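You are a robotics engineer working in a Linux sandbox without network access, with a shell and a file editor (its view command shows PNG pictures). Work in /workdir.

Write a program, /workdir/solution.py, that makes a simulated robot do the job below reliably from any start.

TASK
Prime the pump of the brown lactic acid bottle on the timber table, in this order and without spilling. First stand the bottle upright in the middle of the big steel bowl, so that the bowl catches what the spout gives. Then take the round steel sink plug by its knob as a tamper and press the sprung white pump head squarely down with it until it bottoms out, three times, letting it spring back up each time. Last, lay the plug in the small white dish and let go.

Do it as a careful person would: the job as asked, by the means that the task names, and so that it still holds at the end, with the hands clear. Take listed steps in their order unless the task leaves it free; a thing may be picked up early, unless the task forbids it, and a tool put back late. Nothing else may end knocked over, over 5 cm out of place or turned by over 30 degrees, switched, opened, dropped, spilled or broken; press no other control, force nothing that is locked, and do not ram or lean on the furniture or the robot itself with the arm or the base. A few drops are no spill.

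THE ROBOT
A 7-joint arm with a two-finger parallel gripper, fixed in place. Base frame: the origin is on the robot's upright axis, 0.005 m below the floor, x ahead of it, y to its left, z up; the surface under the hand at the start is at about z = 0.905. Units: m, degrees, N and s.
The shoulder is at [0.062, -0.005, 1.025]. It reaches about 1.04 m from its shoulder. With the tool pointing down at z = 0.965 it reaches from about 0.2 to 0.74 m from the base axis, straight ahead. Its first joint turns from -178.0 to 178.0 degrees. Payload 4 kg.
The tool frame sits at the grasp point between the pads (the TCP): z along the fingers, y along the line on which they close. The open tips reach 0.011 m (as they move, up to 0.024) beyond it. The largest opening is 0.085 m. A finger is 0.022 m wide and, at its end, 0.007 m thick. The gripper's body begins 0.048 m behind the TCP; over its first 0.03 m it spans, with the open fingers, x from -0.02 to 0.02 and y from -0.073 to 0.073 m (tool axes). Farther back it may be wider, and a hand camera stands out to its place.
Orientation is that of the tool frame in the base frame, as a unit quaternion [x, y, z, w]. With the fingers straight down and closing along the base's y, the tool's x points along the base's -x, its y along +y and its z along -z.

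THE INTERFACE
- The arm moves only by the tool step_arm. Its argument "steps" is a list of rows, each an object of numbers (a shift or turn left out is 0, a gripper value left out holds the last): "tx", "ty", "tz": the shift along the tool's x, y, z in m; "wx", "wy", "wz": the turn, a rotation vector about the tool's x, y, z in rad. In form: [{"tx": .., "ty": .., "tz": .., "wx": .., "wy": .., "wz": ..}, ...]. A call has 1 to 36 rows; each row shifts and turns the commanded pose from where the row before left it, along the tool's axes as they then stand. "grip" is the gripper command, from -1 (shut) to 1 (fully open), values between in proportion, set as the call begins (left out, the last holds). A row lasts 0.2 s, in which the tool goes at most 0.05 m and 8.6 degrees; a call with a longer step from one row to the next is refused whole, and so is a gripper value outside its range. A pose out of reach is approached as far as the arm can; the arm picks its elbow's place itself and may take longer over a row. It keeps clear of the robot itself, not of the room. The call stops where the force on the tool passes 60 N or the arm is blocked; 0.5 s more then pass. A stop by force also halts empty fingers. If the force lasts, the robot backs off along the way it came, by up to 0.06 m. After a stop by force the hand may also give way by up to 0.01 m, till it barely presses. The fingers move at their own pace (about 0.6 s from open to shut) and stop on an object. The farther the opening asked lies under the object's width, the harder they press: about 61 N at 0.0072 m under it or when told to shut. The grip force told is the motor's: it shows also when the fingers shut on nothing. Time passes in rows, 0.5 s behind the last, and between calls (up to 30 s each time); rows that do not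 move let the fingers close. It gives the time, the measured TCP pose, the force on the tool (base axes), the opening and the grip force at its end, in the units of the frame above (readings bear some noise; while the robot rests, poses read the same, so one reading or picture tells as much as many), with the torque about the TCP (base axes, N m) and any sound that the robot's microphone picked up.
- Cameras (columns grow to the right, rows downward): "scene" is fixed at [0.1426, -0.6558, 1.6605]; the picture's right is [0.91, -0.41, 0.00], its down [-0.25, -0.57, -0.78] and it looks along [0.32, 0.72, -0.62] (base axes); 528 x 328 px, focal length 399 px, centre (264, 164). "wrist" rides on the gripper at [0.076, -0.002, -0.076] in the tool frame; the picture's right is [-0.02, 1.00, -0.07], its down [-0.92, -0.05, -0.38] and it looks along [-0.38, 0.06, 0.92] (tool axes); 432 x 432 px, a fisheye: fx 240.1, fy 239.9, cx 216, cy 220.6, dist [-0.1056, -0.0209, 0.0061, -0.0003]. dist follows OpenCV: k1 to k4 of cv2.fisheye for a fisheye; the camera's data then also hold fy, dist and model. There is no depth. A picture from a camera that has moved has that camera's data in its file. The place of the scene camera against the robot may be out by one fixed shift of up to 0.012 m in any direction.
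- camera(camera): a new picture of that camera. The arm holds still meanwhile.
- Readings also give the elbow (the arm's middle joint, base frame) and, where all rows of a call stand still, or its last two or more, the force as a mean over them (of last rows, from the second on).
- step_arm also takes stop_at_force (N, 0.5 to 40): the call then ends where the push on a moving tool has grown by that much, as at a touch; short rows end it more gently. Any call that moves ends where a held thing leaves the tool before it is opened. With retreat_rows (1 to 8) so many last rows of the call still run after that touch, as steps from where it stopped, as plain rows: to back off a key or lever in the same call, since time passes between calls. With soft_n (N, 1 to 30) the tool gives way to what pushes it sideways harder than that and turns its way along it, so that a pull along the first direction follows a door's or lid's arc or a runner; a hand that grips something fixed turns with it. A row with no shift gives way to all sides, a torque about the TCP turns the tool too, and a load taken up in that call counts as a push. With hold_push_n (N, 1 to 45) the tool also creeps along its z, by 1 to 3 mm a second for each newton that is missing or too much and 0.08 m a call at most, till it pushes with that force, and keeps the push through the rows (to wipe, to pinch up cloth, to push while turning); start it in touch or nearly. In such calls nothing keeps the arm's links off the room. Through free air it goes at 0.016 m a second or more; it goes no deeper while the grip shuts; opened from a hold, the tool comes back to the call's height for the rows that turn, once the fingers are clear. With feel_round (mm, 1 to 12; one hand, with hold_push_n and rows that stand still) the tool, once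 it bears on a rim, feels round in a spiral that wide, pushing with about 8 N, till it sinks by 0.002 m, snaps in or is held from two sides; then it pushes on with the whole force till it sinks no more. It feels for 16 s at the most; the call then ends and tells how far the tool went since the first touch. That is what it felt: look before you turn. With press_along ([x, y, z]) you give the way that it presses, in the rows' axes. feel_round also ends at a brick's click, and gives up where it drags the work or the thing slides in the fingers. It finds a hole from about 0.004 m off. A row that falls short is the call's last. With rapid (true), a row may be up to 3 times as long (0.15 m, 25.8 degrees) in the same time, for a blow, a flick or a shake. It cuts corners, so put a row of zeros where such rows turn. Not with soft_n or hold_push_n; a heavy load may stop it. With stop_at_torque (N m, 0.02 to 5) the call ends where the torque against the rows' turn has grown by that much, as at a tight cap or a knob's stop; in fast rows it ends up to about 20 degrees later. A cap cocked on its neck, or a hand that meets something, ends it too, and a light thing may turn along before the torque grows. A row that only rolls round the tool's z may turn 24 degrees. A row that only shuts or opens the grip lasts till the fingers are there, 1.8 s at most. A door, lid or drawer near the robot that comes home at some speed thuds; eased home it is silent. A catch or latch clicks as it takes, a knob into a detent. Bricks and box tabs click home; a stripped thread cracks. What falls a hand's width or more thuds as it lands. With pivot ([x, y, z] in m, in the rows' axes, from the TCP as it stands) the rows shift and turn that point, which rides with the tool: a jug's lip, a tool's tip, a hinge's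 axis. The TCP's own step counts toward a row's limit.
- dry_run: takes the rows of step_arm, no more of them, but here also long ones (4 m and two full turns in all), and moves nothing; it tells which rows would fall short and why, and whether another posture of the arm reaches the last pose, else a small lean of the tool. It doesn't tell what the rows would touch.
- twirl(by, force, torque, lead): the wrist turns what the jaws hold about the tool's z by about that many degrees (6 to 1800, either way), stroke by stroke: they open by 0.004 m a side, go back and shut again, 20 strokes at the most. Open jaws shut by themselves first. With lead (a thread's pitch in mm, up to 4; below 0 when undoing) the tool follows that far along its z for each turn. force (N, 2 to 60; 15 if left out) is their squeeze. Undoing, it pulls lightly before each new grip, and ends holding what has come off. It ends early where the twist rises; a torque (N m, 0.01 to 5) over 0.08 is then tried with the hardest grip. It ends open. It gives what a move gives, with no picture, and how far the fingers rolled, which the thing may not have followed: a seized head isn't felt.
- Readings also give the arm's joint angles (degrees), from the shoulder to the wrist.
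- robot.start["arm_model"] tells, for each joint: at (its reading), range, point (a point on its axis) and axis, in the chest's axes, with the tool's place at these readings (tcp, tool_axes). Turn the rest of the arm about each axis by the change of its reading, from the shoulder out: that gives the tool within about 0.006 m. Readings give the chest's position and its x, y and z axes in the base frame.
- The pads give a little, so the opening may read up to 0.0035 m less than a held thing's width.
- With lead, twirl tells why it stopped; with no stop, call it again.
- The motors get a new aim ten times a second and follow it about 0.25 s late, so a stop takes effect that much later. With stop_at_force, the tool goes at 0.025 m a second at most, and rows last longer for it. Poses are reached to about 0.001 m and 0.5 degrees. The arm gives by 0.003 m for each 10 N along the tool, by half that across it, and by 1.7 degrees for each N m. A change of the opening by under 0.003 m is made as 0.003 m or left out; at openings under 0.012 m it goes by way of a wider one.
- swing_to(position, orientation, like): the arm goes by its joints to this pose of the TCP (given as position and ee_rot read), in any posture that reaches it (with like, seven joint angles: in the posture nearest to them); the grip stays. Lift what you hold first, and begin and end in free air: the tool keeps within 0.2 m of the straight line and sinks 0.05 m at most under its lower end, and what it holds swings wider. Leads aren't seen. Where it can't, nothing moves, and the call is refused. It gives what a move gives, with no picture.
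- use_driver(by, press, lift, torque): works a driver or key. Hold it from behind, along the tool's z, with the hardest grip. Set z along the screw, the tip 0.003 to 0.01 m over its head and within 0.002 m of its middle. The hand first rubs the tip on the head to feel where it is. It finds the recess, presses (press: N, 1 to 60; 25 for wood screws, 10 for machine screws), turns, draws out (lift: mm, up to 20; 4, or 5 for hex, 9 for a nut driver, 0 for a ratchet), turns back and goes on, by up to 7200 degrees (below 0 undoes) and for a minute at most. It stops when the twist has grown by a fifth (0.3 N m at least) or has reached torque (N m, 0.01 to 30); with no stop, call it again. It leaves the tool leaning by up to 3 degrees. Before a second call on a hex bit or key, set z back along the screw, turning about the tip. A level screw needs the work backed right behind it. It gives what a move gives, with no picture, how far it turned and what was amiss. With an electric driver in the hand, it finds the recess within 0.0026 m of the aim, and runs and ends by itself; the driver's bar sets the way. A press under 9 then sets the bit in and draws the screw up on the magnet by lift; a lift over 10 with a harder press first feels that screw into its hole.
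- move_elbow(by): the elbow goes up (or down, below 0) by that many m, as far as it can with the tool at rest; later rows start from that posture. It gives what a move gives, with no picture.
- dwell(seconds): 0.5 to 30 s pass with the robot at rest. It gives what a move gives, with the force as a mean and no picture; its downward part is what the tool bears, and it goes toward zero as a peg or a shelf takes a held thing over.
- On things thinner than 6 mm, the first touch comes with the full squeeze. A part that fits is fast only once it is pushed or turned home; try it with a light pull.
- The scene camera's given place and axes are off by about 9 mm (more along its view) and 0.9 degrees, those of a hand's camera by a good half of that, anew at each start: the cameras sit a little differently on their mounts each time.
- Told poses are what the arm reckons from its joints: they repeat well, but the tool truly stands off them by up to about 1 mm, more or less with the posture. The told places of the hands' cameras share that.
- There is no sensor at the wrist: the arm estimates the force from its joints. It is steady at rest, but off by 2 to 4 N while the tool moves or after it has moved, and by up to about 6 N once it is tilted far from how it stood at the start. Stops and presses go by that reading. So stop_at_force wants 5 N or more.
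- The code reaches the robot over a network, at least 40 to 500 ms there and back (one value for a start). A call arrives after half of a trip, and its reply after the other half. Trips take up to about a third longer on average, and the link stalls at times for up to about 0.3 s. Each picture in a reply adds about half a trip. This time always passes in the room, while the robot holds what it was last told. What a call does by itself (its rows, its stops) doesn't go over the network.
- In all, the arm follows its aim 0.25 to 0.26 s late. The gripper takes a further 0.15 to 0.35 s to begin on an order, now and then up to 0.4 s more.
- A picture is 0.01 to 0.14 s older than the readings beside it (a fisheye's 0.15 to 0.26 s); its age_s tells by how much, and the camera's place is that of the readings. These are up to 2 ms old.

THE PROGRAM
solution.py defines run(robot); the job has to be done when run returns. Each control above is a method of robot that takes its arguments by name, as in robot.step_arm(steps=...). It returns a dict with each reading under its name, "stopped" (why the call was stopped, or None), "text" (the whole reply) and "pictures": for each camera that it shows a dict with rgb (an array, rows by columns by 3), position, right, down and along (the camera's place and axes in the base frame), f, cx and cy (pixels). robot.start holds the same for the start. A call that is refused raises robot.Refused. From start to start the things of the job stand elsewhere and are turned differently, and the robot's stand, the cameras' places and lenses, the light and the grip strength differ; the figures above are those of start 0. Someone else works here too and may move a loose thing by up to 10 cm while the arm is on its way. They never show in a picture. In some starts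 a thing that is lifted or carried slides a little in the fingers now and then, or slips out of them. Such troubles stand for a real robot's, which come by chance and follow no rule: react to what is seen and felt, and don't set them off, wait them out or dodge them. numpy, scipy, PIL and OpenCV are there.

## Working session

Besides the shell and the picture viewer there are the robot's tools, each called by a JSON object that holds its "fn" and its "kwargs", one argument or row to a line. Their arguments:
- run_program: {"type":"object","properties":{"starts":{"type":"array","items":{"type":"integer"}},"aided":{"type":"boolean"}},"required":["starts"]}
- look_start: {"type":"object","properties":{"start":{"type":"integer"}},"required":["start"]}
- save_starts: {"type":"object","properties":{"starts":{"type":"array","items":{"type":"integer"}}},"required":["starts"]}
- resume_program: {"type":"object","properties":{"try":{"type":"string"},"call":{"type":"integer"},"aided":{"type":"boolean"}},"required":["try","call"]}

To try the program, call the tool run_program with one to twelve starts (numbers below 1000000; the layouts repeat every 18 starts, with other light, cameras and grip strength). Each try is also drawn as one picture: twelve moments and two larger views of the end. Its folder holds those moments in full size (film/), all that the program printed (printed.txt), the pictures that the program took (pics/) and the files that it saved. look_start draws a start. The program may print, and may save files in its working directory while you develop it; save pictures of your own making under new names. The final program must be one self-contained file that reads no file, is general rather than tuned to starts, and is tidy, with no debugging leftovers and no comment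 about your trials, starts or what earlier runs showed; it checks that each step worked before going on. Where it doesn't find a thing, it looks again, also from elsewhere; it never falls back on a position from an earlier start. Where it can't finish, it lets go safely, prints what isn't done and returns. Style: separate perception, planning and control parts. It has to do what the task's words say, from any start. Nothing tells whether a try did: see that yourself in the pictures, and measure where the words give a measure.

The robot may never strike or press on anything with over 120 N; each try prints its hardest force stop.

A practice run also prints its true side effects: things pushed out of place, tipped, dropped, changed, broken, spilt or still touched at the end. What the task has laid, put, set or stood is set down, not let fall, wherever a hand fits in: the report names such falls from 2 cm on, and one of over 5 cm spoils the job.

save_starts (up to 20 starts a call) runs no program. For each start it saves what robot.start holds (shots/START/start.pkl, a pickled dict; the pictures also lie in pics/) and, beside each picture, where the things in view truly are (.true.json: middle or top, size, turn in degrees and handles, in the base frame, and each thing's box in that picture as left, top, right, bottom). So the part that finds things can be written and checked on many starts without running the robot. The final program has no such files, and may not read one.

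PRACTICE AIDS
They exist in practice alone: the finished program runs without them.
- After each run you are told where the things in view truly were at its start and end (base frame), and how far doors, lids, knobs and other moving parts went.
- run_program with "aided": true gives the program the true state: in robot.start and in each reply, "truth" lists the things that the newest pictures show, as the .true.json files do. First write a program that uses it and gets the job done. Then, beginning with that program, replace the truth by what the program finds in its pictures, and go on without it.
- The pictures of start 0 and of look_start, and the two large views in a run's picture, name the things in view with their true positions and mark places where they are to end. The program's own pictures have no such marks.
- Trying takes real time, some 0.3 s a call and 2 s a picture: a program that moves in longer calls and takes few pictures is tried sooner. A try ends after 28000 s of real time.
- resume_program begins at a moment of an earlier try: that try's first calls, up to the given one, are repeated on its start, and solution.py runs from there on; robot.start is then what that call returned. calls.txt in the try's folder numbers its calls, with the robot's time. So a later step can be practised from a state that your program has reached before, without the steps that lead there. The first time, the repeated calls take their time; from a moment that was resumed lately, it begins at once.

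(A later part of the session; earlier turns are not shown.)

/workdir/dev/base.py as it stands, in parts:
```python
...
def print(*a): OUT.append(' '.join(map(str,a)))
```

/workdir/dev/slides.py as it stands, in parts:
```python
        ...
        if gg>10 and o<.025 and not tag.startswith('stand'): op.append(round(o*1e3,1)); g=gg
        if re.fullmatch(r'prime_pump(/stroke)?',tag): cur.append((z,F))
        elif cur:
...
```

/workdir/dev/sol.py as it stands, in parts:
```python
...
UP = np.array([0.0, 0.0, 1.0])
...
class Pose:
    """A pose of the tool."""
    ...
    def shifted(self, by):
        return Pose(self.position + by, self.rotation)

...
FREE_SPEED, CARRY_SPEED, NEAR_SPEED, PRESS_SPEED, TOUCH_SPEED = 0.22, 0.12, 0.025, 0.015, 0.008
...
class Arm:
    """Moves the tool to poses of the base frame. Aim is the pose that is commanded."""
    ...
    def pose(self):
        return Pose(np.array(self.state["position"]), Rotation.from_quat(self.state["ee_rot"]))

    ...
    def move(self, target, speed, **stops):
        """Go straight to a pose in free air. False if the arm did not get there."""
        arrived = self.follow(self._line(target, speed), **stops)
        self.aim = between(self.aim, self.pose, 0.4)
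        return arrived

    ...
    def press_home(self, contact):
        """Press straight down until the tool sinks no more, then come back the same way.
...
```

```bash
cd /workdir; python3 dev/slides.py '014_'; grep -v '^dry' runs/014_start51/out.txt | grep prime_pump | sed -e 's/ J\[[^]]*\]//' -e 's/ dish\[[^]]*\]//' -e 's/prime_pump/pp/' -e 's/inspect_bottle.locate.look_for/insp/' | cut -c1-200 | sed -n 14,100p
```

```text
51 g 54 bowl 0.3 [20.9, 20.3] [0.1, -1.4, -1.6] dish -0.7 [(35, 42)]  
55 g 65 bowl 1.0 [20.7] [-1.1, -1.1, -1.0] dish -0.7 [(32, 53)] BLOCKED 
62 g 91 bowl 0.8 [19.9] [-0.1, 0.0, -0.2] dish 11.3 [(12, 20)]  
63 g 48 bowl 0.7 [20.5, 20.0] [-0.3, 2.4, 2.2] dish 2.7 [(21, 30)]  
64 g 97 bowl 0.6 [20.4, 20.0] [0.9, 0.5, 0.6] dish -0.2 [(12, 21)]  
65 g 48 bowl 0.2 [20.8, 20.5, 19.8] [0.6, 0.5, 0.2] dish 0.8 [(11, 18)]  
66 g 49 bowl 0.3 [20.0] [0.5, 0.4, 0.2] dish 10.0 [(8, 16)]  
67 g 0 bowl -0.1 [] [] dish  []  
68 g 44 bowl -0.4 [20.7, 20.4] [-2.5, -2.5, -2.4] dish -1.9 [(33, 52)] BLOCKED 
69 g 87 bowl -0.1 [20.0] [0.5, 0.5, 0.7] dish 0.7 [(14, 22)]  
70 g 36 bowl 0.2 [20.8, 20.4] [0.4, 0.2, 0.2] dish -0.5 [(30, 54)] BLOCKED 
73 g 57 bowl 1.1 [20.8] [0.4, 0.1, 0.2] dish -0.9 [(29, 51)] BLOCKED 
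step_ pp/pick/go t132.7 [0.626, 0.2286, 0.9567] q[0.984, 0.022, 0.175, -0.004] F[0.84, 0.01, -0.11] o0.0209 g54.0  
PIC 27 pp/pick/look bottle[0.5985, 0.0321, 0.8962] bowl[0.5973, 0.033, 0.8922] plug[0.6306, 0.2289, 0.8922] load[-8.7, -0.0, 34.0] slide 0.0
step_ pp/insp/travel/rise t135.5 [0.6268, 0.229, 1.0425] q[0.984, 0.022, 0.175, -0.004] F[0.97, -1.39, 0.15] o0.0209 g53.7  
step_ pp/insp/travel/rise t137.9 [0.6263, 0.2281, 1.1226] q[0.985, 0.022, 0.174, -0.004] F[0.04, -0.03, -0.99] o0.0209 g53.9  
step_ pp/insp/travel/go t141.8 [0.5084, 0.0252, 1.1222] q[0.984, 0.032, 0.174, -0.006] F[0.43, -0.96, 0.34] o0.0209 g54.3  
PIC 28 pp/insp/look bottle[0.5985, 0.0321, 0.8962] bowl[0.5973, 0.033, 0.8922] plug[0.6306, 0.2289, 0.8922] load[-8.6, -0.4, 34.5] slide 0.5
step_ pp/stroke/go t144.6 [0.5939, 0.0316, 1.1184] q[0.984, 0.033, 0.174, -0.006] F[-0.11, -0.12, 2.25] o0.0209 g54.3  
step_ pp/stroke/go t146.4 [0.5936, 0.0316, 1.1006] q[0.984, 0.033, 0.174, -0.006] F[0.41, -0.55, 0.7] o0.0209 g53.5  
step_ pp/stroke t147.7 [0.5936, 0.0318, 1.0956] q[0.984, 0.033, 0.174, -0.006] F[0.32, -0.79, 0.48] o0.0209 g53.7  
step_ pp/stroke t149.0 [0.594, 0.0316, 1.0909] q[0.984, 0.033, 0.174, -0.006] F[0.8, -0.67, 0.81] o0.0209 g53.9  
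step_ pp/stroke t150.3 [0.5937, 0.0314, 1.0867] q[0.984, 0.033, 0.175, -0.007] F[0.99, -0.27, 1.95] o0.0209 g53.7  
step_ pp/stroke t151.5 [0.5939, 0.0314, 1.0847] q[0.984, 0.038, 0.174, -0.006] F[1.03, -0.48, 7.73] o0.0209 g53.4  
step_ pp/stroke t152.8 [0.5938, 0.0313, 1.0829] q[0.984, 0.034, 0.175, -0.007] F[-0.58, -1.45, 11.88] o0.0209 g54.0  
step_ pp/stroke t154.1 [0.5938, 0.0311, 1.081] q[0.984, 0.034, 0.177, -0.007] F[-2.21, -1.28, 16.6] o0.0209 g53.5  
step_ pp/stroke t155.3 [0.5942, 0.0314, 1.0794] q[0.984, 0.034, 0.175, -0.006] F[-2.53, -1.2, 21.32] o0.0209 g54.2  
step_ pp/stroke t156.6 [0.5943, 0.0313, 1.0786] q[0.983, 0.034, 0.178, -0.005] F[-0.53, -1.67, 23.35] o0.0209 g54.0  
step_ pp/stroke t157.9 [0.5947, 0.0314, 1.0775] q[0.984, 0.034, 0.174, -0.006] F[-1.26, -1.07, 25.66] o0.0209 g53.6  
step_ pp/stroke t159.1 [0.5946, 0.0313, 1.0763] q[0.984, 0.033, 0.177, -0.005] F[0.31, -0.93, 28.74] o0.0209 g53.9  
step_ pp/stroke t160.4 [0.5946, 0.0314, 1.0756] q[0.983, 0.033, 0.178, -0.005] F[0.08, -1.69, 29.98] o0.0209 g53.2  
step_ pp/stroke t161.7 [0.5947, 0.0315, 1.0745] q[0.984, 0.033, 0.175, -0.007] F[1.16, -0.45, 32.6] o0.0209 g53.1  
step_ pp/stroke t162.9 [0.5947, 0.0316, 1.0735] q[0.984, 0.034, 0.176, -0.007] F[0.81, -0.79, 34.79] o0.0209 g53.6  
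step_ pp/stroke t164.2 [0.5946, 0.0317, 1.0735] q[0.984, 0.033, 0.176, -0.005] F[1.78, -0.02, 39.04] o0.0209 g53.4  
step_ pp/stroke t165.5 [0.5946, 0.0317, 1.0733] q[0.984, 0.033, 0.177, -0.005] F[0.84, -0.17, 41.89] o0.0209 g53.3  
step_ pp/stroke t169.5 [0.5937, 0.0316, 1.1007] q[0.984, 0.037, 0.174, -0.005] F[0.55, -0.28, -0.48] o0.0209 g53.5  
step_ pp/insp/travel/rise t171.4 [0.594, 0.0316, 1.1201] q[0.984, 0.037, 0.175, -0.006] F[0.84, -1.03, -0.2] o0.0209 g53.9  
step_ pp/insp/travel/go t174.1 [0.5078, 0.026, 1.1204] q[0.984, 0.033, 0.175, -0.005] F[0.75, -1.16, 0.86] o0.0209 g53.5  
PIC 29 pp/insp/look bottle[0.5974, 0.032, 0.8962] bowl[0.5967, 0.0329, 0.8922] plug[0.6306, 0.2289, 0.8922] load[-7.8, -0.4, 32.2] slide -2.0
PIC 30 pp/<genexpr>/look bottle[0.5976, 0.0318, 0.8962] bowl[0.5968, 0.0327, 0.8922] plug[0.6306, 0.2289, 0.8922] load[-7.8, -0.4, 32.2] slide -2.0
step_ pp/stroke/go t177.1 [0.5937, 0.0311, 1.1152] q[0.984, 0.033, 0.173, -0.005] F[-1.4, -0.04, 0.86] o0.0209 g53.7  
step_ pp/stroke/go t179.0 [0.5943, 0.0313, 1.098] q[0.984, 0.033, 0.173, -0.005] F[-1.01, -1.38, 1.48] o0.0209 g53.8  
step_ pp/stroke t180.2 [0.5936, 0.0315, 1.0931] q[0.984, 0.033, 0.173, -0.005] F[-0.33, -0.38, 1.23] o0.0209 g53.1  
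step_ pp/stroke t181.5 [0.5939, 0.0317, 1.088] q[0.984, 0.033, 0.173, -0.005] F[0.22, 0.08, 1.38] o0.0209 g53.9  
step_ pp/stroke t182.8 [0.594, 0.0317, 1.0859] q[0.984, 0.036, 0.176, -0.009] F[0.38, 1.62, 4.89] o0.0209 g53.9  
step_ pp/stroke t184.1 [0.5941, 0.0318, 1.084] q[0.984, 0.032, 0.177, -0.007] F[1.06, 1.23, 8.01] o0.0209 g54.0  
step_ pp/stroke t185.3 [0.5942, 0.0312, 1.0823] q[0.984, 0.033, 0.177, -0.008] F[-0.7, 1.08, 13.3] o0.0209 g53.6  
step_ pp/stroke t186.6 [0.5944, 0.0311, 1.0805] q[0.984, 0.034, 0.176, -0.008] F[-1.04, 0.47, 17.06] o0.0209 g53.6  
step_ pp/stroke t187.8 [0.5945, 0.0312, 1.0788] q[0.984, 0.034, 0.177, -0.005] F[-1.51, 0.09, 20.83] o0.0209 g53.7  
step_ pp/stroke t189.1 [0.5948, 0.0312, 1.0771] q[0.984, 0.035, 0.175, -0.006] F[-1.88, 0.59, 24.59] o0.0209 g54.0  
step_ pp/stroke t190.3 [0.5949, 0.031, 1.0762] q[0.984, 0.034, 0.177, -0.005] F[-1.61, -0.44, 26.77] o0.0209 g54.1  
step_ pp/stroke t191.6 [0.5949, 0.031, 1.075] q[0.983, 0.034, 0.179, -0.006] F[-0.87, -0.14, 30.09] o0.0209 g53.6  
step_ pp/stroke t192.9 [0.5953, 0.0309, 1.0741] q[0.984, 0.032, 0.175, -0.007] F[-0.25, -1.1, 32.39] o0.0209 g53.9  
step_ pp/stroke t194.1 [0.5951, 0.0313, 1.0733] q[0.984, 0.033, 0.176, -0.003] F[1.38, -1.48, 35.09] o0.0209 g53.3  
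step_ pp/stroke t195.4 [0.5951, 0.0311, 1.0733] q[0.984, 0.032, 0.176, -0.007] F[0.93, -0.87, 38.87] o0.0209 g53.4  
step_ pp/stroke t197.5 [0.5949, 0.0311, 1.0718] q[0.984, 0.032, 0.174, -0.006] F[1.84, -0.15, 52.57] o0.0209 g53.9  
step_ pp/stroke t202.2 [0.5932, 0.0316, 1.0983] q[0.984, 0.034, 0.174, -0.009] F[0.27, -0.52, -0.37] o0.0209 g53.9  
step_ pp/insp/travel/rise t204.1 [0.594, 0.0317, 1.1189] q[0.984, 0.034, 0.174, -0.009] F[-0.44, 0.53, 1.05] o0.0209 g53.8  
step_ pp/insp/travel/go t206.7 [0.5075, 0.0255, 1.1189] q[0.985, 0.035, 0.172, -0.007] F[1.09, -1.15, 0.37] o0.0209 g54.3  
PIC 31 pp/insp/look bottle[0.5976, 0.0318, 0.8962] bowl[0.5968, 0.0327, 0.8922] plug[0.6306, 0.2289, 0.8922] load[-7.3, -0.4, 30.8] slide -3.5
PIC 32 pp/<genexpr>/look bottle[0.5976, 0.0318, 0.8962] bowl[0.5967, 0.0327, 0.8922] plug[0.6306, 0.2289, 0.8922] load[-7.3, -0.4, 30.8] slide -3.5
step_ pp/stroke/go t209.8 [0.5935, 0.0309, 1.1143] q[0.985, 0.035, 0.172, -0.007] F[0.65, -0.88, -1.2] o0.0209 g53.5  
step_ pp/stroke/go t211.6 [0.5942, 0.0314, 1.097] q[0.985, 0.035, 0.172, -0.007] F[-0.2, -0.37, -0.49] o0.0209 g54.3  
step_ pp/stroke t212.9 [0.593, 0.0311, 1.0918] q[0.984, 0.031, 0.177, -0.005] F[0.06, -0.79, -0.68] o0.0209 g53.7  
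step_ pp/stroke t214.2 [0.5939, 0.0312, 1.0867] q[0.985, 0.031, 0.171, -0.006] F[0.59, -0.09, 0.75] o0.0209 g53.6  
step_ pp/stroke t215.5 [0.5943, 0.0308, 1.0842] q[0.984, 0.036, 0.174, -0.004] F[0.8, -0.69, 3.12] o0.0209 g53.8  
step_ pp/stroke t216.7 [0.5938, 0.0304, 1.0821] q[0.983, 0.035, 0.179, -0.007] F[0.86, -2.29, 8.94] o0.0209 g54.3  
step_ pp/stroke t218.0 [0.5943, 0.0312, 1.0804] q[0.984, 0.031, 0.175, -0.006] F[0.18, -2.38, 12.91] o0.0209 g53.6  
step_ pp/stroke t219.3 [0.5943, 0.0312, 1.0789] q[0.984, 0.032, 0.177, -0.007] F[-0.93, -1.58, 17.54] o0.0209 g54.1  
step_ pp/stroke t220.6 [0.5949, 0.0311, 1.0772] q[0.984, 0.035, 0.174, -0.006] F[-1.98, -1.43, 20.88] o0.0209 g53.8  
step_ pp/stroke t221.8 [0.5947, 0.0313, 1.0754] q[0.983, 0.035, 0.178, -0.006] F[-0.62, -1.47, 25.79] o0.0209 g53.7  
step_ pp/stroke t223.1 [0.5949, 0.0314, 1.0746] q[0.984, 0.035, 0.174, -0.006] F[-1.12, -1.16, 27.9] o0.0209 g53.6  
step_ pp/stroke t224.4 [0.5948, 0.0309, 1.0733] q[0.984, 0.035, 0.176, -0.006] F[-0.91, -0.4, 30.67] o0.0209 g54.0  
step_ pp/stroke t225.6 [0.5947, 0.0312, 1.0725] q[0.984, 0.033, 0.175, -0.006] F[0.19, -1.21, 32.26] o0.0209 g53.5  
step_ pp/stroke t226.9 [0.5945, 0.0313, 1.0717] q[0.984, 0.032, 0.178, -0.007] F[0.45, -0.89, 35.97] o0.0209 g53.1  
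step_ pp/stroke t228.2 [0.5947, 0.0313, 1.0717] q[0.984, 0.032, 0.176, -0.006] F[0.11, -0.57, 39.75] o0.0209 g54.0  
step_ pp/stroke t230.1 [0.5947, 0.0314, 1.0716] q[0.984, 0.032, 0.176, -0.006] F[-0.66, -1.6, 51.36] o0.0209 g53.3  
step_ pp/stroke t234.6 [0.5933, 0.0312, 1.0973] q[0.984, 0.034, 0.176, -0.006] F[-0.04, -1.0, -0.11] o0.0209 g53.6  
step_ pp/insp/travel/rise t236.4 [0.5932, 0.0311, 1.1184] q[0.984, 0.034, 0.176, -0.006] F[-0.55, -1.57, 0.7] o0.0209 g53.6  
step_ pp/insp/travel/go t239.1 [0.5072, 0.0264, 1.1183] q[0.984, 0.034, 0.173, -0.007] F[0.8, -2.07, -0.11] o0.0209 g53.7  
PIC 33 pp/insp/look bottle[0.5976, 0.0318, 0.8962] bowl[0.5967, 0.0327, 0.8922] plug[0.6306, 0.2289, 0.8922] load[-7.2, -0.4, 30.6] slide -3.7
PIC 34 pp/<genexpr>/look bottle[0.5983, 0.0326, 0.8962] bowl[0.5972, 0.0334, 0.8922] plug[0.6306, 0.2289, 0.8922] load[-7.2, -0.4, 30.6] slide -3.7
```

View /workdir/runs/014_start67/film.png

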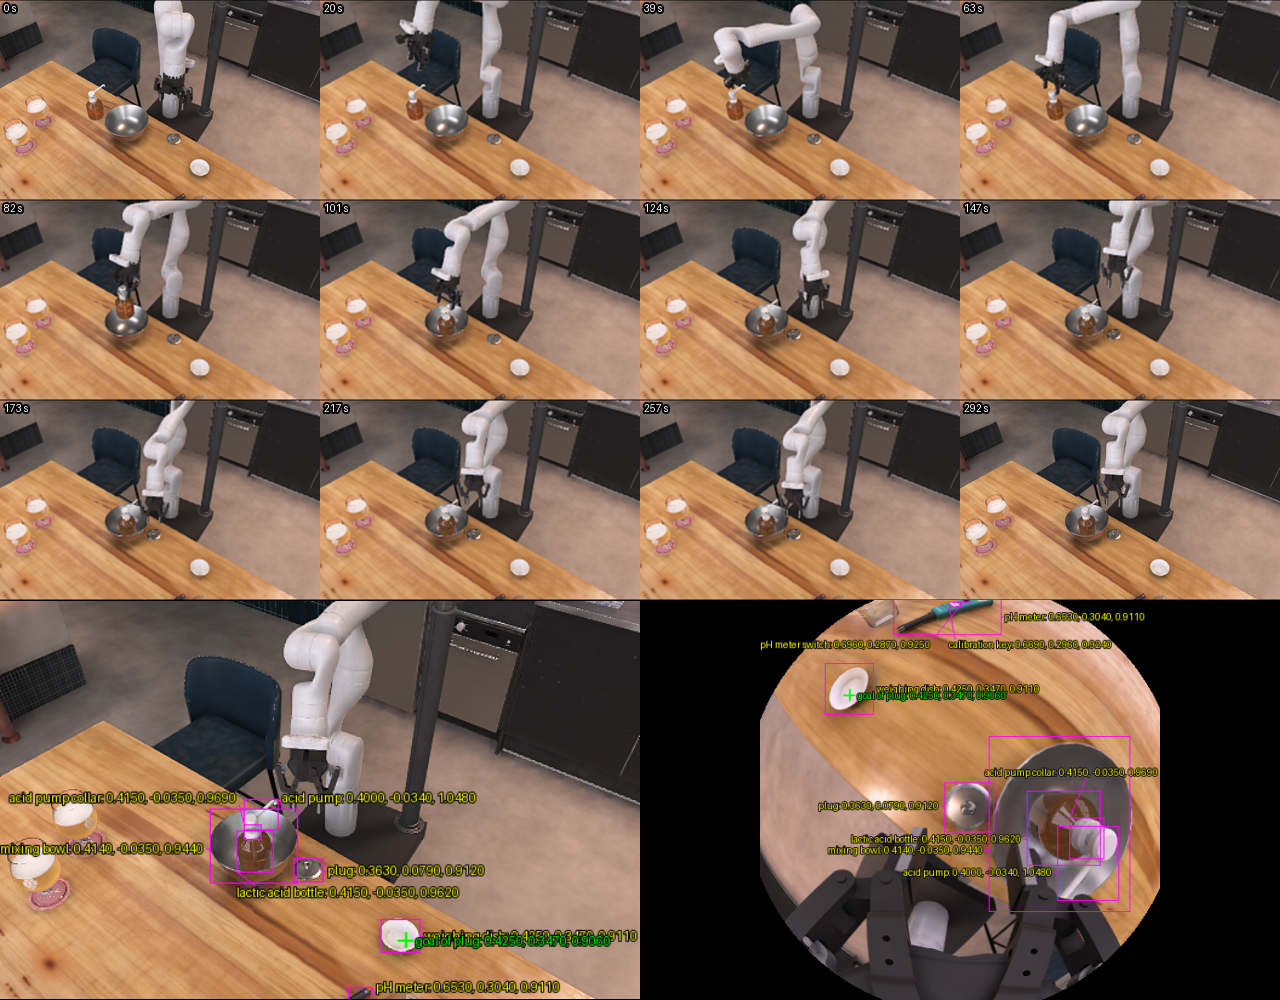

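```bash
cd /workdir && cat -n runs/014_start51/out.txt | grep -v 'dry ' | grep -v 'prime_pump/stroke ' | sed -e 's/ J\[[^]]*\]//' -e 's/ dish\[[^]]*\]//' -e 's/ plug\[[^]]*\]//' -e 's/prime_pump/pp/' -e 's/inspect_bottle.locate.look_for/insp/' -e 's/^ *//' | cut -c1-175 | sed -n '22,72p;94,130p'; grep -n -E '^(13[0-9]|14[0-9]|15[0-9]) ' runs/014_start51/calls.txt | tr '\n' ';'
```

```text
22	step_ measure_scene t45.7 [0.4988, -0.1754, 1.0974] q[0.907, -0.176, 0.375, 0.072] F[0.96, -1.94, -0.16] o0.0851 g0.0  
23	PIC 10 measure_scene/look 
24	step_ stand_bottle/pick/free_hand/rise t48.3 [0.4988, -0.1755, 1.1129] q[0.907, -0.177, 0.375, 0.073] F[1.02, -1.87, -0.48] o0.0851 g0.2  
26	step_ stand_bottle/pick/locate/look_for/travel/go t51.0 [0.4495, -0.1555, 1.1728] q[0.968, -0.184, 0.17, 0.033] F[0.79, -0.98, -0.06] o0.0851 g0.1  
27	PIC 11 stand_bottle/pick/locate/look_for/look bottle[0.496, -0.1776, 0.8922] bowl[0.597, 0.0327, 0.8922]
28	swing stand_bottle/pick/swing t56.9 [0.4494, -0.1562, 1.1725] q[0.968, -0.185, 0.17, 0.032] F[0.4, 0.3, 1.2] o0.0851 g0.1  
29	step_ stand_bottle/pick/swing t58.1 [0.4497, -0.1544, 1.1727] q[0.967, -0.185, 0.17, 0.034] F[0.42, 0.4, 0.65] o0.0851 g0.0  
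30	step_ stand_bottle/pick t60.0 [0.4497, -0.1544, 1.1727] q[0.967, -0.185, 0.171, 0.033] F[0.41, 0.4, 0.51] o0.07 g0.1  
32	step_ stand_bottle/pick/travel/go t62.2 [0.4926, -0.1771, 1.1122] q[0.984, -0.052, 0.173, 0.009] F[0.16, -0.57, 1.43] o0.07 g0.1  
33	step_ stand_bottle/pick/go t64.1 [0.4926, -0.1771, 1.1114] q[0.984, -0.052, 0.173, 0.009] F[0.44, -0.48, 1.55] o0.07 g0.0  
34	PIC 12 stand_bottle/pick/recheck/look bottle[0.4962, -0.1776, 0.8922] bowl[0.597, 0.0327, 0.8922]
35	step_ stand_bottle/pick/creep t67.2 [0.4928, -0.1773, 1.0707] q[0.984, -0.052, 0.173, 0.009] F[-0.4, -0.56, 2.01] o0.07 g0.1  
36	PIC 13 stand_bottle/pick/recheck/look bottle[0.4968, -0.1777, 0.8922] bowl[0.597, 0.0327, 0.8922]
37	step_ stand_bottle/pick/creep t69.6 [0.4929, -0.1774, 1.0457] q[0.984, -0.052, 0.173, 0.009] F[-0.12, 0.06, 0.59] o0.07 g0.1  
38	PIC 14 stand_bottle/pick/recheck/look bottle[0.4967, -0.1779, 0.8922] bowl[0.597, 0.0327, 0.8922]
39	step_ stand_bottle/pick/creep t71.9 [0.493, -0.1773, 1.021] q[0.984, -0.052, 0.173, 0.009] F[0.45, -0.8, 2.07] o0.07 g0.0  
40	PIC 15 stand_bottle/pick/recheck/look bottle[0.4968, -0.1776, 0.8922] bowl[0.597, 0.0327, 0.8922]
41	step_ stand_bottle/pick t74.3 [0.4929, -0.1776, 1.0213] q[0.984, -0.053, 0.173, 0.008] F[0.32, -0.84, 2.08] o0.0347 g53.2  
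42	step_ stand_bottle/pick/go t76.3 [0.4926, -0.177, 1.051] q[0.984, -0.052, 0.173, 0.008] F[1.27, 0.64, -3.45] o0.0347 g53.5  
43	PIC 16 stand_bottle/pick/look bottle[0.4964, -0.1777, 0.8922] bowl[0.597, 0.0327, 0.8922] load[-40.8, 0.0, 122.5] slide -0.0
44	step_ stand_bottle/set_down_in/locate/look_for/travel/rise t79.5 [0.4925, -0.1768, 1.1889] q[0.984, -0.052, 0.173, 0.008] F[0.72, -0.17, -3.03] o0.0347 g53.4  
46	step_ stand_bottle/set_down_in/locate/look_for/travel/go t83.3 [0.5966, 0.0329, 1.1882] q[0.984, 0.034, 0.175, -0.006] F[0.75, -1.63, -2.6] o0.0347 g53.1  
47	PIC 17 stand_bottle/set_down_in/locate/look_for/look bottle[0.4964, -0.1777, 0.8922] bowl[0.597, 0.0327, 0.8922] load[-42.5, -0.0, 125.3] slide 3.1
48	step_ stand_bottle/set_down_in/go t85.7 [0.5941, 0.0322, 1.1528] q[0.985, 0.034, 0.172, -0.003] F[-0.01, -0.41, -2.56] o0.0347 g53.7  
49	step_ stand_bottle/set_down_in/creep t87.4 [0.5935, 0.0325, 1.1419] q[0.985, 0.034, 0.172, -0.003] F[1.4, -0.58, -2.03] o0.0347 g53.0  
50	PIC 18 stand_bottle/set_down_in/recheck/look bottle[0.4964, -0.1777, 0.8922] bowl[0.5966, 0.0329, 0.8922] load[-42.4, -0.0, 124.6] slide 2.5
51	step_ stand_bottle/set_down_in/creep t91.2 [0.5936, 0.0313, 1.0871] q[0.984, 0.033, 0.175, -0.006] F[0.94, -0.46, -2.4] o0.0347 g52.7  
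52	PIC 19 stand_bottle/set_down_in/recheck/look bottle[0.4964, -0.1777, 0.8922] bowl[0.5972, 0.0328, 0.8922] load[-41.0, -0.8, 124.4] slide 1.9
53	step_ stand_bottle/set_down_in/creep t93.9 [0.5942, 0.032, 1.0524] q[0.984, 0.037, 0.174, -0.006] F[-0.21, -0.11, -2.53] o0.0347 g52.8  
54	PIC 20 stand_bottle/set_down_in/recheck/look bottle[0.4964, -0.1777, 0.8922] bowl[0.597, 0.0329, 0.8922] load[-42.2, -0.1, 124.5] slide 2.3
55	step_ stand_bottle/set_down_in t95.5 [0.594, 0.0323, 1.0497] q[0.984, 0.037, 0.175, -0.006] F[0.01, -0.83, -2.75] o0.0347 g53.6  
56	step_ stand_bottle/set_down_in t100.0 [0.5948, 0.0318, 1.0251] q[0.984, 0.037, 0.174, -0.007] F[1.3, -0.4, -0.5] o0.0347 g53.2 stopped in row 19: the force on the tool chan
57	step_ stand_bottle/set_down_in t101.5 [0.5946, 0.032, 1.025] q[0.984, 0.037, 0.174, -0.006] F[1.1, -1.0, -0.5] o0.0347 g53.2 stopped in row 4: the force on the tool changed
58	step_ stand_bottle/set_down_in/let_go t103.5 [0.5946, 0.032, 1.0251] q[0.984, 0.033, 0.174, -0.006] F[0.75, -0.59, 0.77] o0.07 g0.1  
59	step_ stand_bottle/set_down_in/let_go t105.8 [0.594, 0.0317, 1.0851] q[0.984, 0.033, 0.174, -0.006] F[1.18, -1.16, 0.05] o0.07 g0.1  
60	step_ stand_bottle/insp/travel/rise t107.8 [0.5942, 0.0319, 1.1126] q[0.984, 0.033, 0.174, -0.006] F[0.44, -1.93, -0.38] o0.07 g0.0  
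62	step_ stand_bottle/insp/travel/go t110.1 [0.5459, 0.0321, 1.1726] q[0.984, 0.034, 0.173, -0.007] F[0.68, -1.43, -0.01] o0.07 g0.0  
63	PIC 21 stand_bottle/insp/look bottle[0.5978, 0.0324, 0.8962] bowl[0.5968, 0.0328, 0.8922]
65	step_ pp/pick/locate/look_for/travel/go t113.2 [0.5828, 0.2124, 1.1718] q[0.966, 0.191, 0.169, -0.033] F[-0.36, -0.47, 1.0] o0.07 g0.1  
66	PIC 22 pp/pick/locate/look_for/look bottle[0.5985, 0.0321, 0.8962] bowl[0.5973, 0.033, 0.8922]
67	step_ pp/pick t115.3 [0.5828, 0.2123, 1.1719] q[0.966, 0.191, 0.17, -0.034] F[-0.42, -0.56, 0.86] o0.0448 g0.1  
69	step_ pp/pick/travel/go t117.8 [0.6281, 0.229, 1.1125] q[0.985, 0.022, 0.174, -0.004] F[0.92, -0.95, 1.65] o0.0448 g0.1  
70	step_ pp/pick/go t120.1 [0.6277, 0.2289, 1.0168] q[0.985, 0.022, 0.174, -0.004] F[0.22, -0.66, 0.18] o0.0448 g0.0  
71	PIC 23 pp/pick/recheck/look bottle[0.5985, 0.0321, 0.8962] bowl[0.5973, 0.033, 0.8922]
72	step_ pp/pick/creep t123.2 [0.6264, 0.2295, 0.9775] q[0.985, 0.017, 0.173, -0.003] F[1.55, -1.71, 1.94] o0.0448 g0.0  
73	PIC 24 pp/pick/recheck/look bottle[0.5985, 0.0321, 0.8962] bowl[0.5973, 0.033, 0.8922]
74	step_ pp/pick/creep t125.8 [0.6272, 0.2287, 0.9517] q[0.985, 0.017, 0.173, -0.003] F[0.09, -1.83, 1.04] o0.0448 g0.1  
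75	PIC 25 pp/pick/recheck/look bottle[0.5985, 0.0321, 0.8962] bowl[0.5973, 0.033, 0.8922]
76	step_ pp/pick/creep t128.3 [0.6269, 0.2282, 0.9269] q[0.985, 0.021, 0.174, -0.004] F[0.11, -0.5, 1.53] o0.0448 g0.0  
77	PIC 26 pp/pick/recheck/look bottle[0.5985, 0.0321, 0.8962] bowl[0.5973, 0.033, 0.8922]
78	step_ pp/pick t130.6 [0.627, 0.2282, 0.9271] q[0.984, 0.022, 0.175, -0.004] F[0.13, -0.47, 1.72] o0.0209 g53.5  
150	step_ pp/insp/travel/go t239.1 [0.5072, 0.0264, 1.1183] q[0.984, 0.034, 0.173, -0.007] F[0.8, -2.07, -0.11] o0.0209 g53.7  
151	PIC 33 pp/insp/look bottle[0.5976, 0.0318, 0.8962] bowl[0.5967, 0.0327, 0.8922] load[-7.2, -0.4, 30.6] slide -3.7
152	PIC 34 pp/<genexpr>/look bottle[0.5983, 0.0326, 0.8962] bowl[0.5972, 0.0334, 0.8922] load[-7.2, -0.4, 30.6] slide -3.7
154	step_ lay_plug/set_down_in/locate/look_for/travel/go t244.3 [0.4301, 0.3341, 1.118] q[0.919, 0.355, 0.162, -0.061] F[2.01, -1.06, 0.15] o0.0203 g53.8  
155	PIC 35 lay_plug/set_down_in/locate/look_for/look bottle[0.5983, 0.0326, 0.8962] bowl[0.5972, 0.0334, 0.8922] load[-7.2, -0.4, 30.6] slide -3.7
156	step_ lay_plug/set_down_in/go t247.3 [0.3798, 0.4186, 1.0697] q[0.881, 0.44, 0.157, -0.078] F[-0.99, -0.72, -0.48] o0.0203 g53.6  
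157	step_ lay_plug/set_down_in/creep t251.2 [0.3798, 0.4181, 1.0001] q[0.881, 0.44, 0.153, -0.078] F[0.17, 0.24, 1.05] o0.0203 g52.9  
158	PIC 36 lay_plug/set_down_in/recheck/look bottle[0.5983, 0.0326, 0.8962] bowl[0.5972, 0.0334, 0.8922] load[-7.8, 0.2, 32.7] slide -1.5
159	step_ lay_plug/set_down_in/creep t253.7 [0.3788, 0.4181, 0.9702] q[0.881, 0.44, 0.153, -0.078] F[0.12, 0.36, 0.3] o0.0203 g53.7  
160	PIC 37 lay_plug/set_down_in/recheck/look bottle[0.5983, 0.0326, 0.8962] bowl[0.5972, 0.0334, 0.8922] load[-7.8, 0.2, 32.7] slide -1.5
161	step_ lay_plug/set_down_in t255.2 [0.378, 0.4172, 0.9663] q[0.88, 0.441, 0.157, -0.078] F[0.3, 0.03, 0.44] o0.0203 g53.7  
162	step_ lay_plug/set_down_in t259.3 [0.3785, 0.4182, 0.9455] q[0.88, 0.441, 0.157, -0.078] F[0.7, -0.1, 1.7] o0.0203 g53.4 stopped in row 17: the force on the tool changed b
163	step_ lay_plug/set_down_in t260.8 [0.3785, 0.4183, 0.9455] q[0.88, 0.441, 0.157, -0.078] F[0.5, -0.5, 1.9] o0.0203 g53.8 stopped in row 4: the force on the tool changed by
164	step_ lay_plug/set_down_in/let_go t263.1 [0.3785, 0.4183, 0.9455] q[0.88, 0.441, 0.157, -0.078] F[0.51, -0.33, 1.59] o0.0455 g0.0  
165	step_ lay_plug/set_down_in/let_go t265.3 [0.3784, 0.4182, 1.0055] q[0.88, 0.441, 0.157, -0.078] F[0.03, -0.64, 0.72] o0.0455 g0.1  
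166	step_ lay_plug/go t267.2 [0.3785, 0.4185, 1.0425] q[0.88, 0.441, 0.157, -0.078] F[-0.01, -0.77, 1.91] o0.0455 g0.0  
167	PIC 38 lay_plug/look bottle[0.5983, 0.0326, 0.8962] bowl[0.5972, 0.0334, 0.8922]
168	step_ lay_plug/insp/travel/rise t269.7 [0.3783, 0.4181, 1.1126] q[0.88, 0.441, 0.157, -0.078] F[-0.03, 0.1, 0.79] o0.0455 g0.1  
170	step_ lay_plug/insp/travel/go t273.6 [0.5469, 0.0324, 1.1727] q[0.984, 0.035, 0.173, -0.007] F[0.62, 0.16, 0.94] o0.0455 g0.1  
171	PIC 39 lay_plug/insp/look bottle[0.5983, 0.0326, 0.8962] bowl[0.5972, 0.0334, 0.8922]
130:130 207.2 s camera;131:131 209.8 s step_arm;132:132 211.6 s step_arm;133:133 212.9 s step_arm;134:134 214.2 s step_arm;135:135 215.5 s step_arm;136:136 216.7 s step_arm;137:137 218.0 s step_arm;138:138 219.3 s step_arm;139:139 220.6 s step_arm;140:140 221.8 s step_arm;141:141 223.1 s step_arm;142:142 224.4 s step_arm;143:143 225.6 s step_arm;144:144 226.9 s step_arm;145:145 228.2 s step_arm;146:146 230.1 s step_arm;147:147 234.6 s step_arm;148:148 236.4 s step_arm;149:149 236.6 s dry_run;150:150 239.1 s step_arm;151:151 239.2 s camera;152:152 239.6 s camera;153:153 239.9 s dry_run;154:154 244.3 s step_arm;155:155 244.5 s camera;156:156 247.3 s step_arm;157:157 251.2 s step_arm;158:158 251.3 s camera;159:159 253.7 s step_arm;
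```

View /workdir/runs/014_start51/film.png

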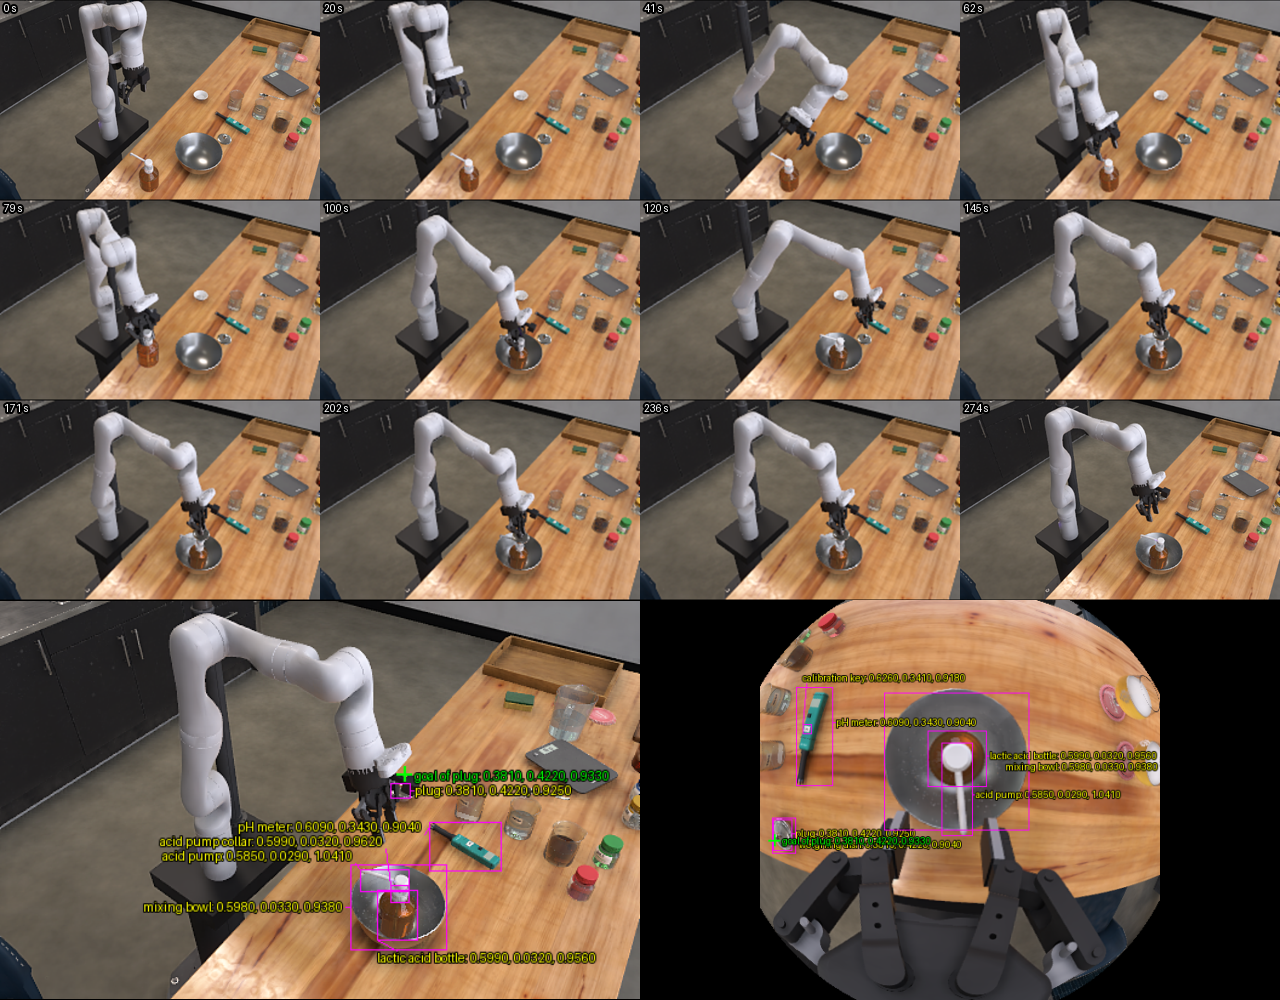

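```bash
cd /workdir; cp solution.py dev/solution_C.py; cat > solution.py <<'EOF'
def run(robot):
    robot.dwell(seconds=0.5)
EOF
grep -n 'prime_pump' runs/010_start51/out.txt | tail -8 | cut -c1-110
```

```text
149:step_ prime_pump t230.6 [0.5942, 0.0333, 1.0718] q[0.984, 0.036, 0.176, -0.006] F[-1.13, 0.2, 39.42] o0.02
150:step_ prime_pump t231.9 [0.5942, 0.0333, 1.0717] q[0.984, 0.034, 0.176, -0.006] F[-0.43, 0.78, 41.83] o0.0
151:step_ prime_pump t233.1 [0.5942, 0.0333, 1.0717] q[0.984, 0.034, 0.176, -0.006] F[-0.25, 0.11, 43.98] o0.0
152:step_ prime_pump t237.4 [0.5929, 0.0337, 1.0989] q[0.984, 0.033, 0.174, -0.007] F[0.99, -1.79, -1.47] o0.0
153:step_ prime_pump/inspect_bottle/locate/look_for/travel/rise t239.3 [0.5932, 0.0335, 1.1207] q[0.984, 0.033
155:step_ prime_pump/inspect_bottle/locate/look_for/travel/go t242.1 [0.5065, 0.0277, 1.1211] q[0.984, 0.037, 
156:PIC 33 prime_pump/inspect_bottle/locate/look_for/look bottle[0.5967, 0.0341, 0.8963] bowl[0.5968, 0.0337, 
157:PIC 34 prime_pump/<genexpr>/look bottle[0.5977, 0.0339, 0.8963] bowl[0.5976, 0.0334, 0.8923] plug[0.6305, 
```

{"fn": "resume_program", "kwargs": {
  "try": "014_start51",
  "call": 148
}}

```text
start 51: the program ran to its end; ended at 238 s after 1 calls; force stops 0; side effects: acid pump was pressed out of turn; wash sink drain1 plug is still touched; picture: runs/015_start51/film.png
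truly, at the start (base frame, m): lactic acid bottle middle [0.496, -0.178, 0.952], turned -86.0 degrees; kitchen bowl top [0.597, 0.033, 0.896], turned 103.0 degrees; plug middle [0.631, 0.229, 0.906], turned 170.0 degrees; acid pump middle [0.481, -0.179, 1.037], slid to -0.0 (shut 0.0, open 0.013); weighing dish middle [0.38, 0.421, 0.904], turned 128.0 degrees; acid pump collar middle [0.496, -0.178, 0.958], turned -86.0 degrees; mixing bowl middle [0.597, 0.033, 0.938], turned 103.0 degrees
truly, at the end (base frame, m): lactic acid bottle middle [0.599, 0.032, 0.956], turned -76.0 degrees; plug middle [0.597, 0.031, 1.098], turned 173.0 degrees; acid pump middle [0.585, 0.029, 1.041], slid to -0.0 (shut 0.0, open 0.013); weighing dish middle [0.38, 0.421, 0.904], turned 128.0 degrees; acid pump collar middle [0.599, 0.032, 0.962], turned -76.0 degrees; mixing bowl middle [0.598, 0.033, 0.938], turned 103.0 degrees; calibration key middle [0.626, 0.341, 0.918], slid to -0.0 (shut 0.0, open 0.002); pH meter switch middle [0.655, 0.342, 0.919], slid to 0.0 (shut 0.0, open 0.008); pH meter middle [0.609, 0.343, 0.904], turned 173.0 degrees; beer goblet middle [0.804, -0.298, 0.967], turned -154.0 degrees; beer goblet middle [0.678, -0.355, 0.967], turned 137.0 degrees
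truly, parts that move: acid pump slides from 0 (shut) to 13 (open) mm: -0 at the start, -0 to 13 on the way, -0 at the end; calibration key slides from 0 (shut) to 2 (open) mm: -0 at the start, -0 to -0 on the way, -0 at the end; pH meter switch slides from 0 (shut) to 8 (open) mm: 0 at the start, 0 to 0 on the way, 0 at the end
```

{"fn": "resume_program", "kwargs": {
  "try": "010_start51",
  "call": 153
}}

```text
start 51: the program ran to its end; ended at 241 s after 1 calls; force stops 0; side effects: wash sink drain1 plug is still touched; picture: runs/016_start51/film.png
truly, at the start (base frame, m): lactic acid bottle middle [0.496, -0.178, 0.952], turned -86.0 degrees; kitchen bowl top [0.597, 0.033, 0.896], turned 103.0 degrees; plug middle [0.631, 0.229, 0.906], turned 170.0 degrees; acid pump middle [0.481, -0.179, 1.037], slid to -0.0 (shut 0.0, open 0.013); weighing dish middle [0.38, 0.421, 0.904], turned 128.0 degrees; acid pump collar middle [0.496, -0.178, 0.958], turned -86.0 degrees; mixing bowl middle [0.597, 0.033, 0.938], turned 103.0 degrees
truly, at the end (base frame, m): lactic acid bottle middle [0.599, 0.034, 0.956], turned -85.0 degrees; plug middle [0.597, 0.034, 1.101], turned 177.0 degrees; acid pump middle [0.584, 0.033, 1.041], slid to -0.0 (shut 0.0, open 0.013); weighing dish middle [0.38, 0.421, 0.904], turned 128.0 degrees; acid pump collar middle [0.599, 0.034, 0.962], turned -85.0 degrees; mixing bowl middle [0.598, 0.033, 0.938], turned 103.0 degrees; calibration key middle [0.626, 0.341, 0.918], slid to -0.0 (shut 0.0, open 0.002); pH meter switch middle [0.655, 0.342, 0.919], slid to 0.0 (shut 0.0, open 0.008); pH meter middle [0.609, 0.343, 0.904], turned 173.0 degrees; beer goblet middle [0.804, -0.298, 0.967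], turned -154.0 degrees; beer goblet middle [0.678, -0.355, 0.967], turned 137.0 degrees
truly, parts that move: acid pump slides from 0 (shut) to 13 (open) mm: -0 at the start, -0 to 13 on the way, -0 at the end; calibration key slides from 0 (shut) to 2 (open) mm: -0 at the start, -0 to -0 on the way, -0 at the end; pH meter switch slides from 0 (shut) to 8 (open) mm: 0 at the start, 0 to 0 on the way, 0 at the end
```

```bash
cd /workdir && cat > dev/mktest.sh <<'EOF'
# usage: mktest.sh n x y z extra
cd /workdir; cp dev/sol.py solution.py
cat >> solution.py <<EOT

$5
def run(robot):
    arm=Arm(robot)
    contact=Pose(np.array([$2,$3,$4]),arm.pose.rotation)
    for k in range($1):
        arm.move(contact.shifted(0.03*UP),CARRY_SPEED); arm.move(contact.shifted(0.012*UP),CARRY_SPEED)
        print(arm.press_home(contact))
    arm.move(contact.shifted(0.03*UP),CARRY_SPEED)
EOT
EOF
sh dev/mktest.sh 1 0.5940 0.0313 1.0850 "MOST_GIVE=0.033"; grep -n -E 'rise' runs/014_start51/out.txt | cut -c1-110
```

```text
24:step_ stand_bottle/pick/free_hand/rise t48.3 [0.4988, -0.1755, 1.1129] q[0.907, -0.177, 0.375, 0.073] F[1.0
44:step_ stand_bottle/set_down_in/locate/look_for/travel/rise t79.5 [0.4925, -0.1768, 1.1889] q[0.984, -0.052,
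60:step_ stand_bottle/inspect_bottle/locate/look_for/travel/rise t107.8 [0.5942, 0.0319, 1.1126] q[0.984, 0.03
81:step_ prime_pump/inspect_bottle/locate/look_for/travel/rise t135.5 [0.6268, 0.229, 1.0425] q[0.984, 0.022, 
82:step_ prime_pump/inspect_bottle/locate/look_for/travel/rise t137.9 [0.6263, 0.2281, 1.1226] q[0.985, 0.022,
104:step_ prime_pump/inspect_bottle/locate/look_for/travel/rise t171.4 [0.594, 0.0316, 1.1201] q[0.984, 0.037,
126:step_ prime_pump/inspect_bottle/locate/look_for/travel/rise t204.1 [0.594, 0.0317, 1.1189] q[0.984, 0.034,
148:step_ prime_pump/inspect_bottle/locate/look_for/travel/rise t236.4 [0.5932, 0.0311, 1.1184] q[0.984, 0.034
168:step_ lay_plug/inspect_bottle/locate/look_for/travel/rise t269.7 [0.3783, 0.4181, 1.1126] q[0.88, 0.441, 0
```

{"fn": "resume_program", "kwargs": {
  "try": "014_start51",
  "call": 148
}}

```text
start 51: the program ran to its end; ended at 264 s after 18 calls; force stops 0; side effects: wash sink drain1 plug is still touched; picture: runs/017_start51/film.png
truly, at the start (base frame, m): lactic acid bottle middle [0.496, -0.178, 0.952], turned -86.0 degrees; kitchen bowl top [0.597, 0.033, 0.896], turned 103.0 degrees; plug middle [0.631, 0.229, 0.906], turned 170.0 degrees; acid pump middle [0.481, -0.179, 1.037], slid to -0.0 (shut 0.0, open 0.013); weighing dish middle [0.38, 0.421, 0.904], turned 128.0 degrees; acid pump collar middle [0.496, -0.178, 0.958], turned -86.0 degrees; mixing bowl middle [0.597, 0.033, 0.938], turned 103.0 degrees
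truly, at the end (base frame, m): lactic acid bottle middle [0.599, 0.032, 0.956], turned -76.0 degrees; plug middle [0.598, 0.032, 1.095], turned 173.0 degrees; acid pump middle [0.585, 0.029, 1.041], slid to -0.0 (shut 0.0, open 0.013); weighing dish middle [0.38, 0.421, 0.904], turned 128.0 degrees; acid pump collar middle [0.599, 0.032, 0.962], turned -76.0 degrees; mixing bowl middle [0.598, 0.033, 0.938], turned 103.0 degrees; calibration key middle [0.626, 0.341, 0.918], slid to -0.0 (shut 0.0, open 0.002); pH meter switch middle [0.655, 0.342, 0.919], slid to 0.0 (shut 0.0, open 0.008); pH meter middle [0.609, 0.343, 0.904], turned 173.0 degrees; beer goblet middle [0.804, -0.298, 0.967], turned -154.0 degrees; beer goblet middle [0.678, -0.355, 0.967], turned 137.0 degrees; coaster middle [0.804, -0.298, 0.893], turned -161.0 degrees
truly, parts that move: acid pump slides from 0 (shut) to 13 (open) mm: -0 at the start, -0 to 13 on the way, -0 at the end; calibration key slides from 0 (shut) to 2 (open) mm: -0 at the start, -0 to -0 on the way, -0 at the end; pH meter switch slides from 0 (shut) to 8 (open) mm: 0 at the start, 0 to 0 on the way, 0 at the end
1.0716
```

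{"fn": "resume_program", "kwargs": {
  "try": "014_start51",
  "call": 126
}}

```text
start 51: the program ran to its end; ended at 231 s after 18 calls; force stops 0; side effects: wash sink drain1 plug is still touched; picture: runs/018_start51/film.png
truly, at the start (base frame, m): lactic acid bottle middle [0.496, -0.178, 0.952], turned -86.0 degrees; kitchen bowl top [0.597, 0.033, 0.896], turned 103.0 degrees; plug middle [0.631, 0.229, 0.906], turned 170.0 degrees; acid pump middle [0.481, -0.179, 1.037], slid to -0.0 (shut 0.0, open 0.013); weighing dish middle [0.38, 0.421, 0.904], turned 128.0 degrees; acid pump collar middle [0.496, -0.178, 0.958], turned -86.0 degrees; mixing bowl middle [0.597, 0.033, 0.938], turned 103.0 degrees
truly, at the end (base frame, m): lactic acid bottle middle [0.599, 0.032, 0.956], turned -76.0 degrees; plug middle [0.598, 0.031, 1.095], turned 173.0 degrees; acid pump middle [0.585, 0.028, 1.041], slid to -0.0 (shut 0.0, open 0.013); weighing dish middle [0.38, 0.421, 0.904], turned 128.0 degrees; acid pump collar middle [0.599, 0.032, 0.962], turned -76.0 degrees; mixing bowl middle [0.598, 0.032, 0.938], turned 103.0 degrees; calibration key middle [0.626, 0.341, 0.918], slid to -0.0 (shut 0.0, open 0.002); pH meter switch middle [0.655, 0.342, 0.919], slid to 0.0 (shut 0.0, open 0.008); pH meter middle [0.609, 0.343, 0.904], turned 173.0 degrees; beer goblet middle [0.804, -0.298, 0.967], turned -154.0 degrees; beer goblet middle [0.678, -0.355, 0.967], turned 137.0 degrees; coaster middle [0.804, -0.298, 0.893], turned -161.0 degrees
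truly, parts that move: acid pump slides from 0 (shut) to 13 (open) mm: -0 at the start, -0 to 13 on the way, -0 at the end; calibration key slides from 0 (shut) to 2 (open) mm: -0 at the start, -0 to -0 on the way, -0 at the end; pH meter switch slides from 0 (shut) to 8 (open) mm: 0 at the start, 0 to 0 on the way, 0 at the end
1.0719
```

```bash
cd /workdir && cat > solution.py <<'EOF'
import numpy as np
from scipy.spatial.transform import Rotation
def run(robot):
    s=robot.start
    def P(s): print(s['clock'],s['position'],s['ee_rot'],s['wrist_force'],s['ft_torque'],s['stopped'])
    P(s)
    R=Rotation.from_quat(s['ee_rot'])
    down=R.inv().apply([0,0,-1])
    row=lambda d: dict(zip(('tx','ty','tz'),(down*d).tolist()))
    s=robot.step_arm(steps=[row(-.004)]*16+[row(0)]*2); P(s)
EOF
```

```text
(no output)
```

{"fn": "resume_program", "kwargs": {
  "try": "014_start51",
  "call": 145
}}

```text
start 51: the program ran to its end; ended at 233 s after 1 calls; force stops 0; side effects: acid pump was pressed out of turn; wash sink drain1 plug is still touched; picture: runs/019_start51/film.png
truly, at the start (base frame, m): lactic acid bottle middle [0.496, -0.178, 0.952], turned -86.0 degrees; kitchen bowl top [0.597, 0.033, 0.896], turned 103.0 degrees; plug middle [0.631, 0.229, 0.906], turned 170.0 degrees; acid pump middle [0.481, -0.179, 1.037], slid to -0.0 (shut 0.0, open 0.013); weighing dish middle [0.38, 0.421, 0.904], turned 128.0 degrees; acid pump collar middle [0.496, -0.178, 0.958], turned -86.0 degrees; mixing bowl middle [0.597, 0.033, 0.938], turned 103.0 degrees
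truly, at the end (base frame, m): lactic acid bottle middle [0.596, 0.033, 0.956], turned -76.0 degrees; plug middle [0.597, 0.032, 1.086], turned 172.0 degrees; acid pump middle [0.582, 0.029, 1.041], slid to -0.0 (shut 0.0, open 0.013); weighing dish middle [0.38, 0.421, 0.904], turned 128.0 degrees; acid pump collar middle [0.596, 0.033, 0.962], turned -76.0 degrees; mixing bowl middle [0.595, 0.034, 0.938], turned 103.0 degrees; calibration key middle [0.626, 0.341, 0.918], slid to -0.0 (shut 0.0, open 0.002); pH meter switch middle [0.655, 0.342, 0.919], slid to 0.0 (shut 0.0, open 0.008); pH meter middle [0.609, 0.343, 0.904], turned 173.0 degrees; beer goblet middle [0.804, -0.298, 0.967], turned -154.0 degrees; beer goblet middle [0.678, -0.355, 0.967], turned 137.0 degrees; coaster middle [0.804, -0.298, 0.893], turned -161.0 degrees; coaster middle [0.678, -0.355, 0.893], turned -133.0 degrees
truly, parts that move: acid pump slides from 0 (shut) to 13 (open) mm: -0 at the start, -0 to 13 on the way, -0 at the end; calibration key slides from 0 (shut) to 2 (open) mm: -0 at the start, -0 to -0 on the way, -0 at the end; pH meter switch slides from 0 (shut) to 8 (open) mm: 0 at the start, 0 to 0 on the way, 0 at the end
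228.2 [0.5948, 0.0312, 1.072] [0.984, 0.032, 0.176, -0.006] [0.1, -0.5, 39.8] [-0.09, 0.37, -0.01] None
232.4 [0.5932, 0.0321, 1.1065] [0.987, 0.033, 0.155, -0.004] [0.7, -0.6, -0.4] [0.15, 0.21, -0.29] None
```

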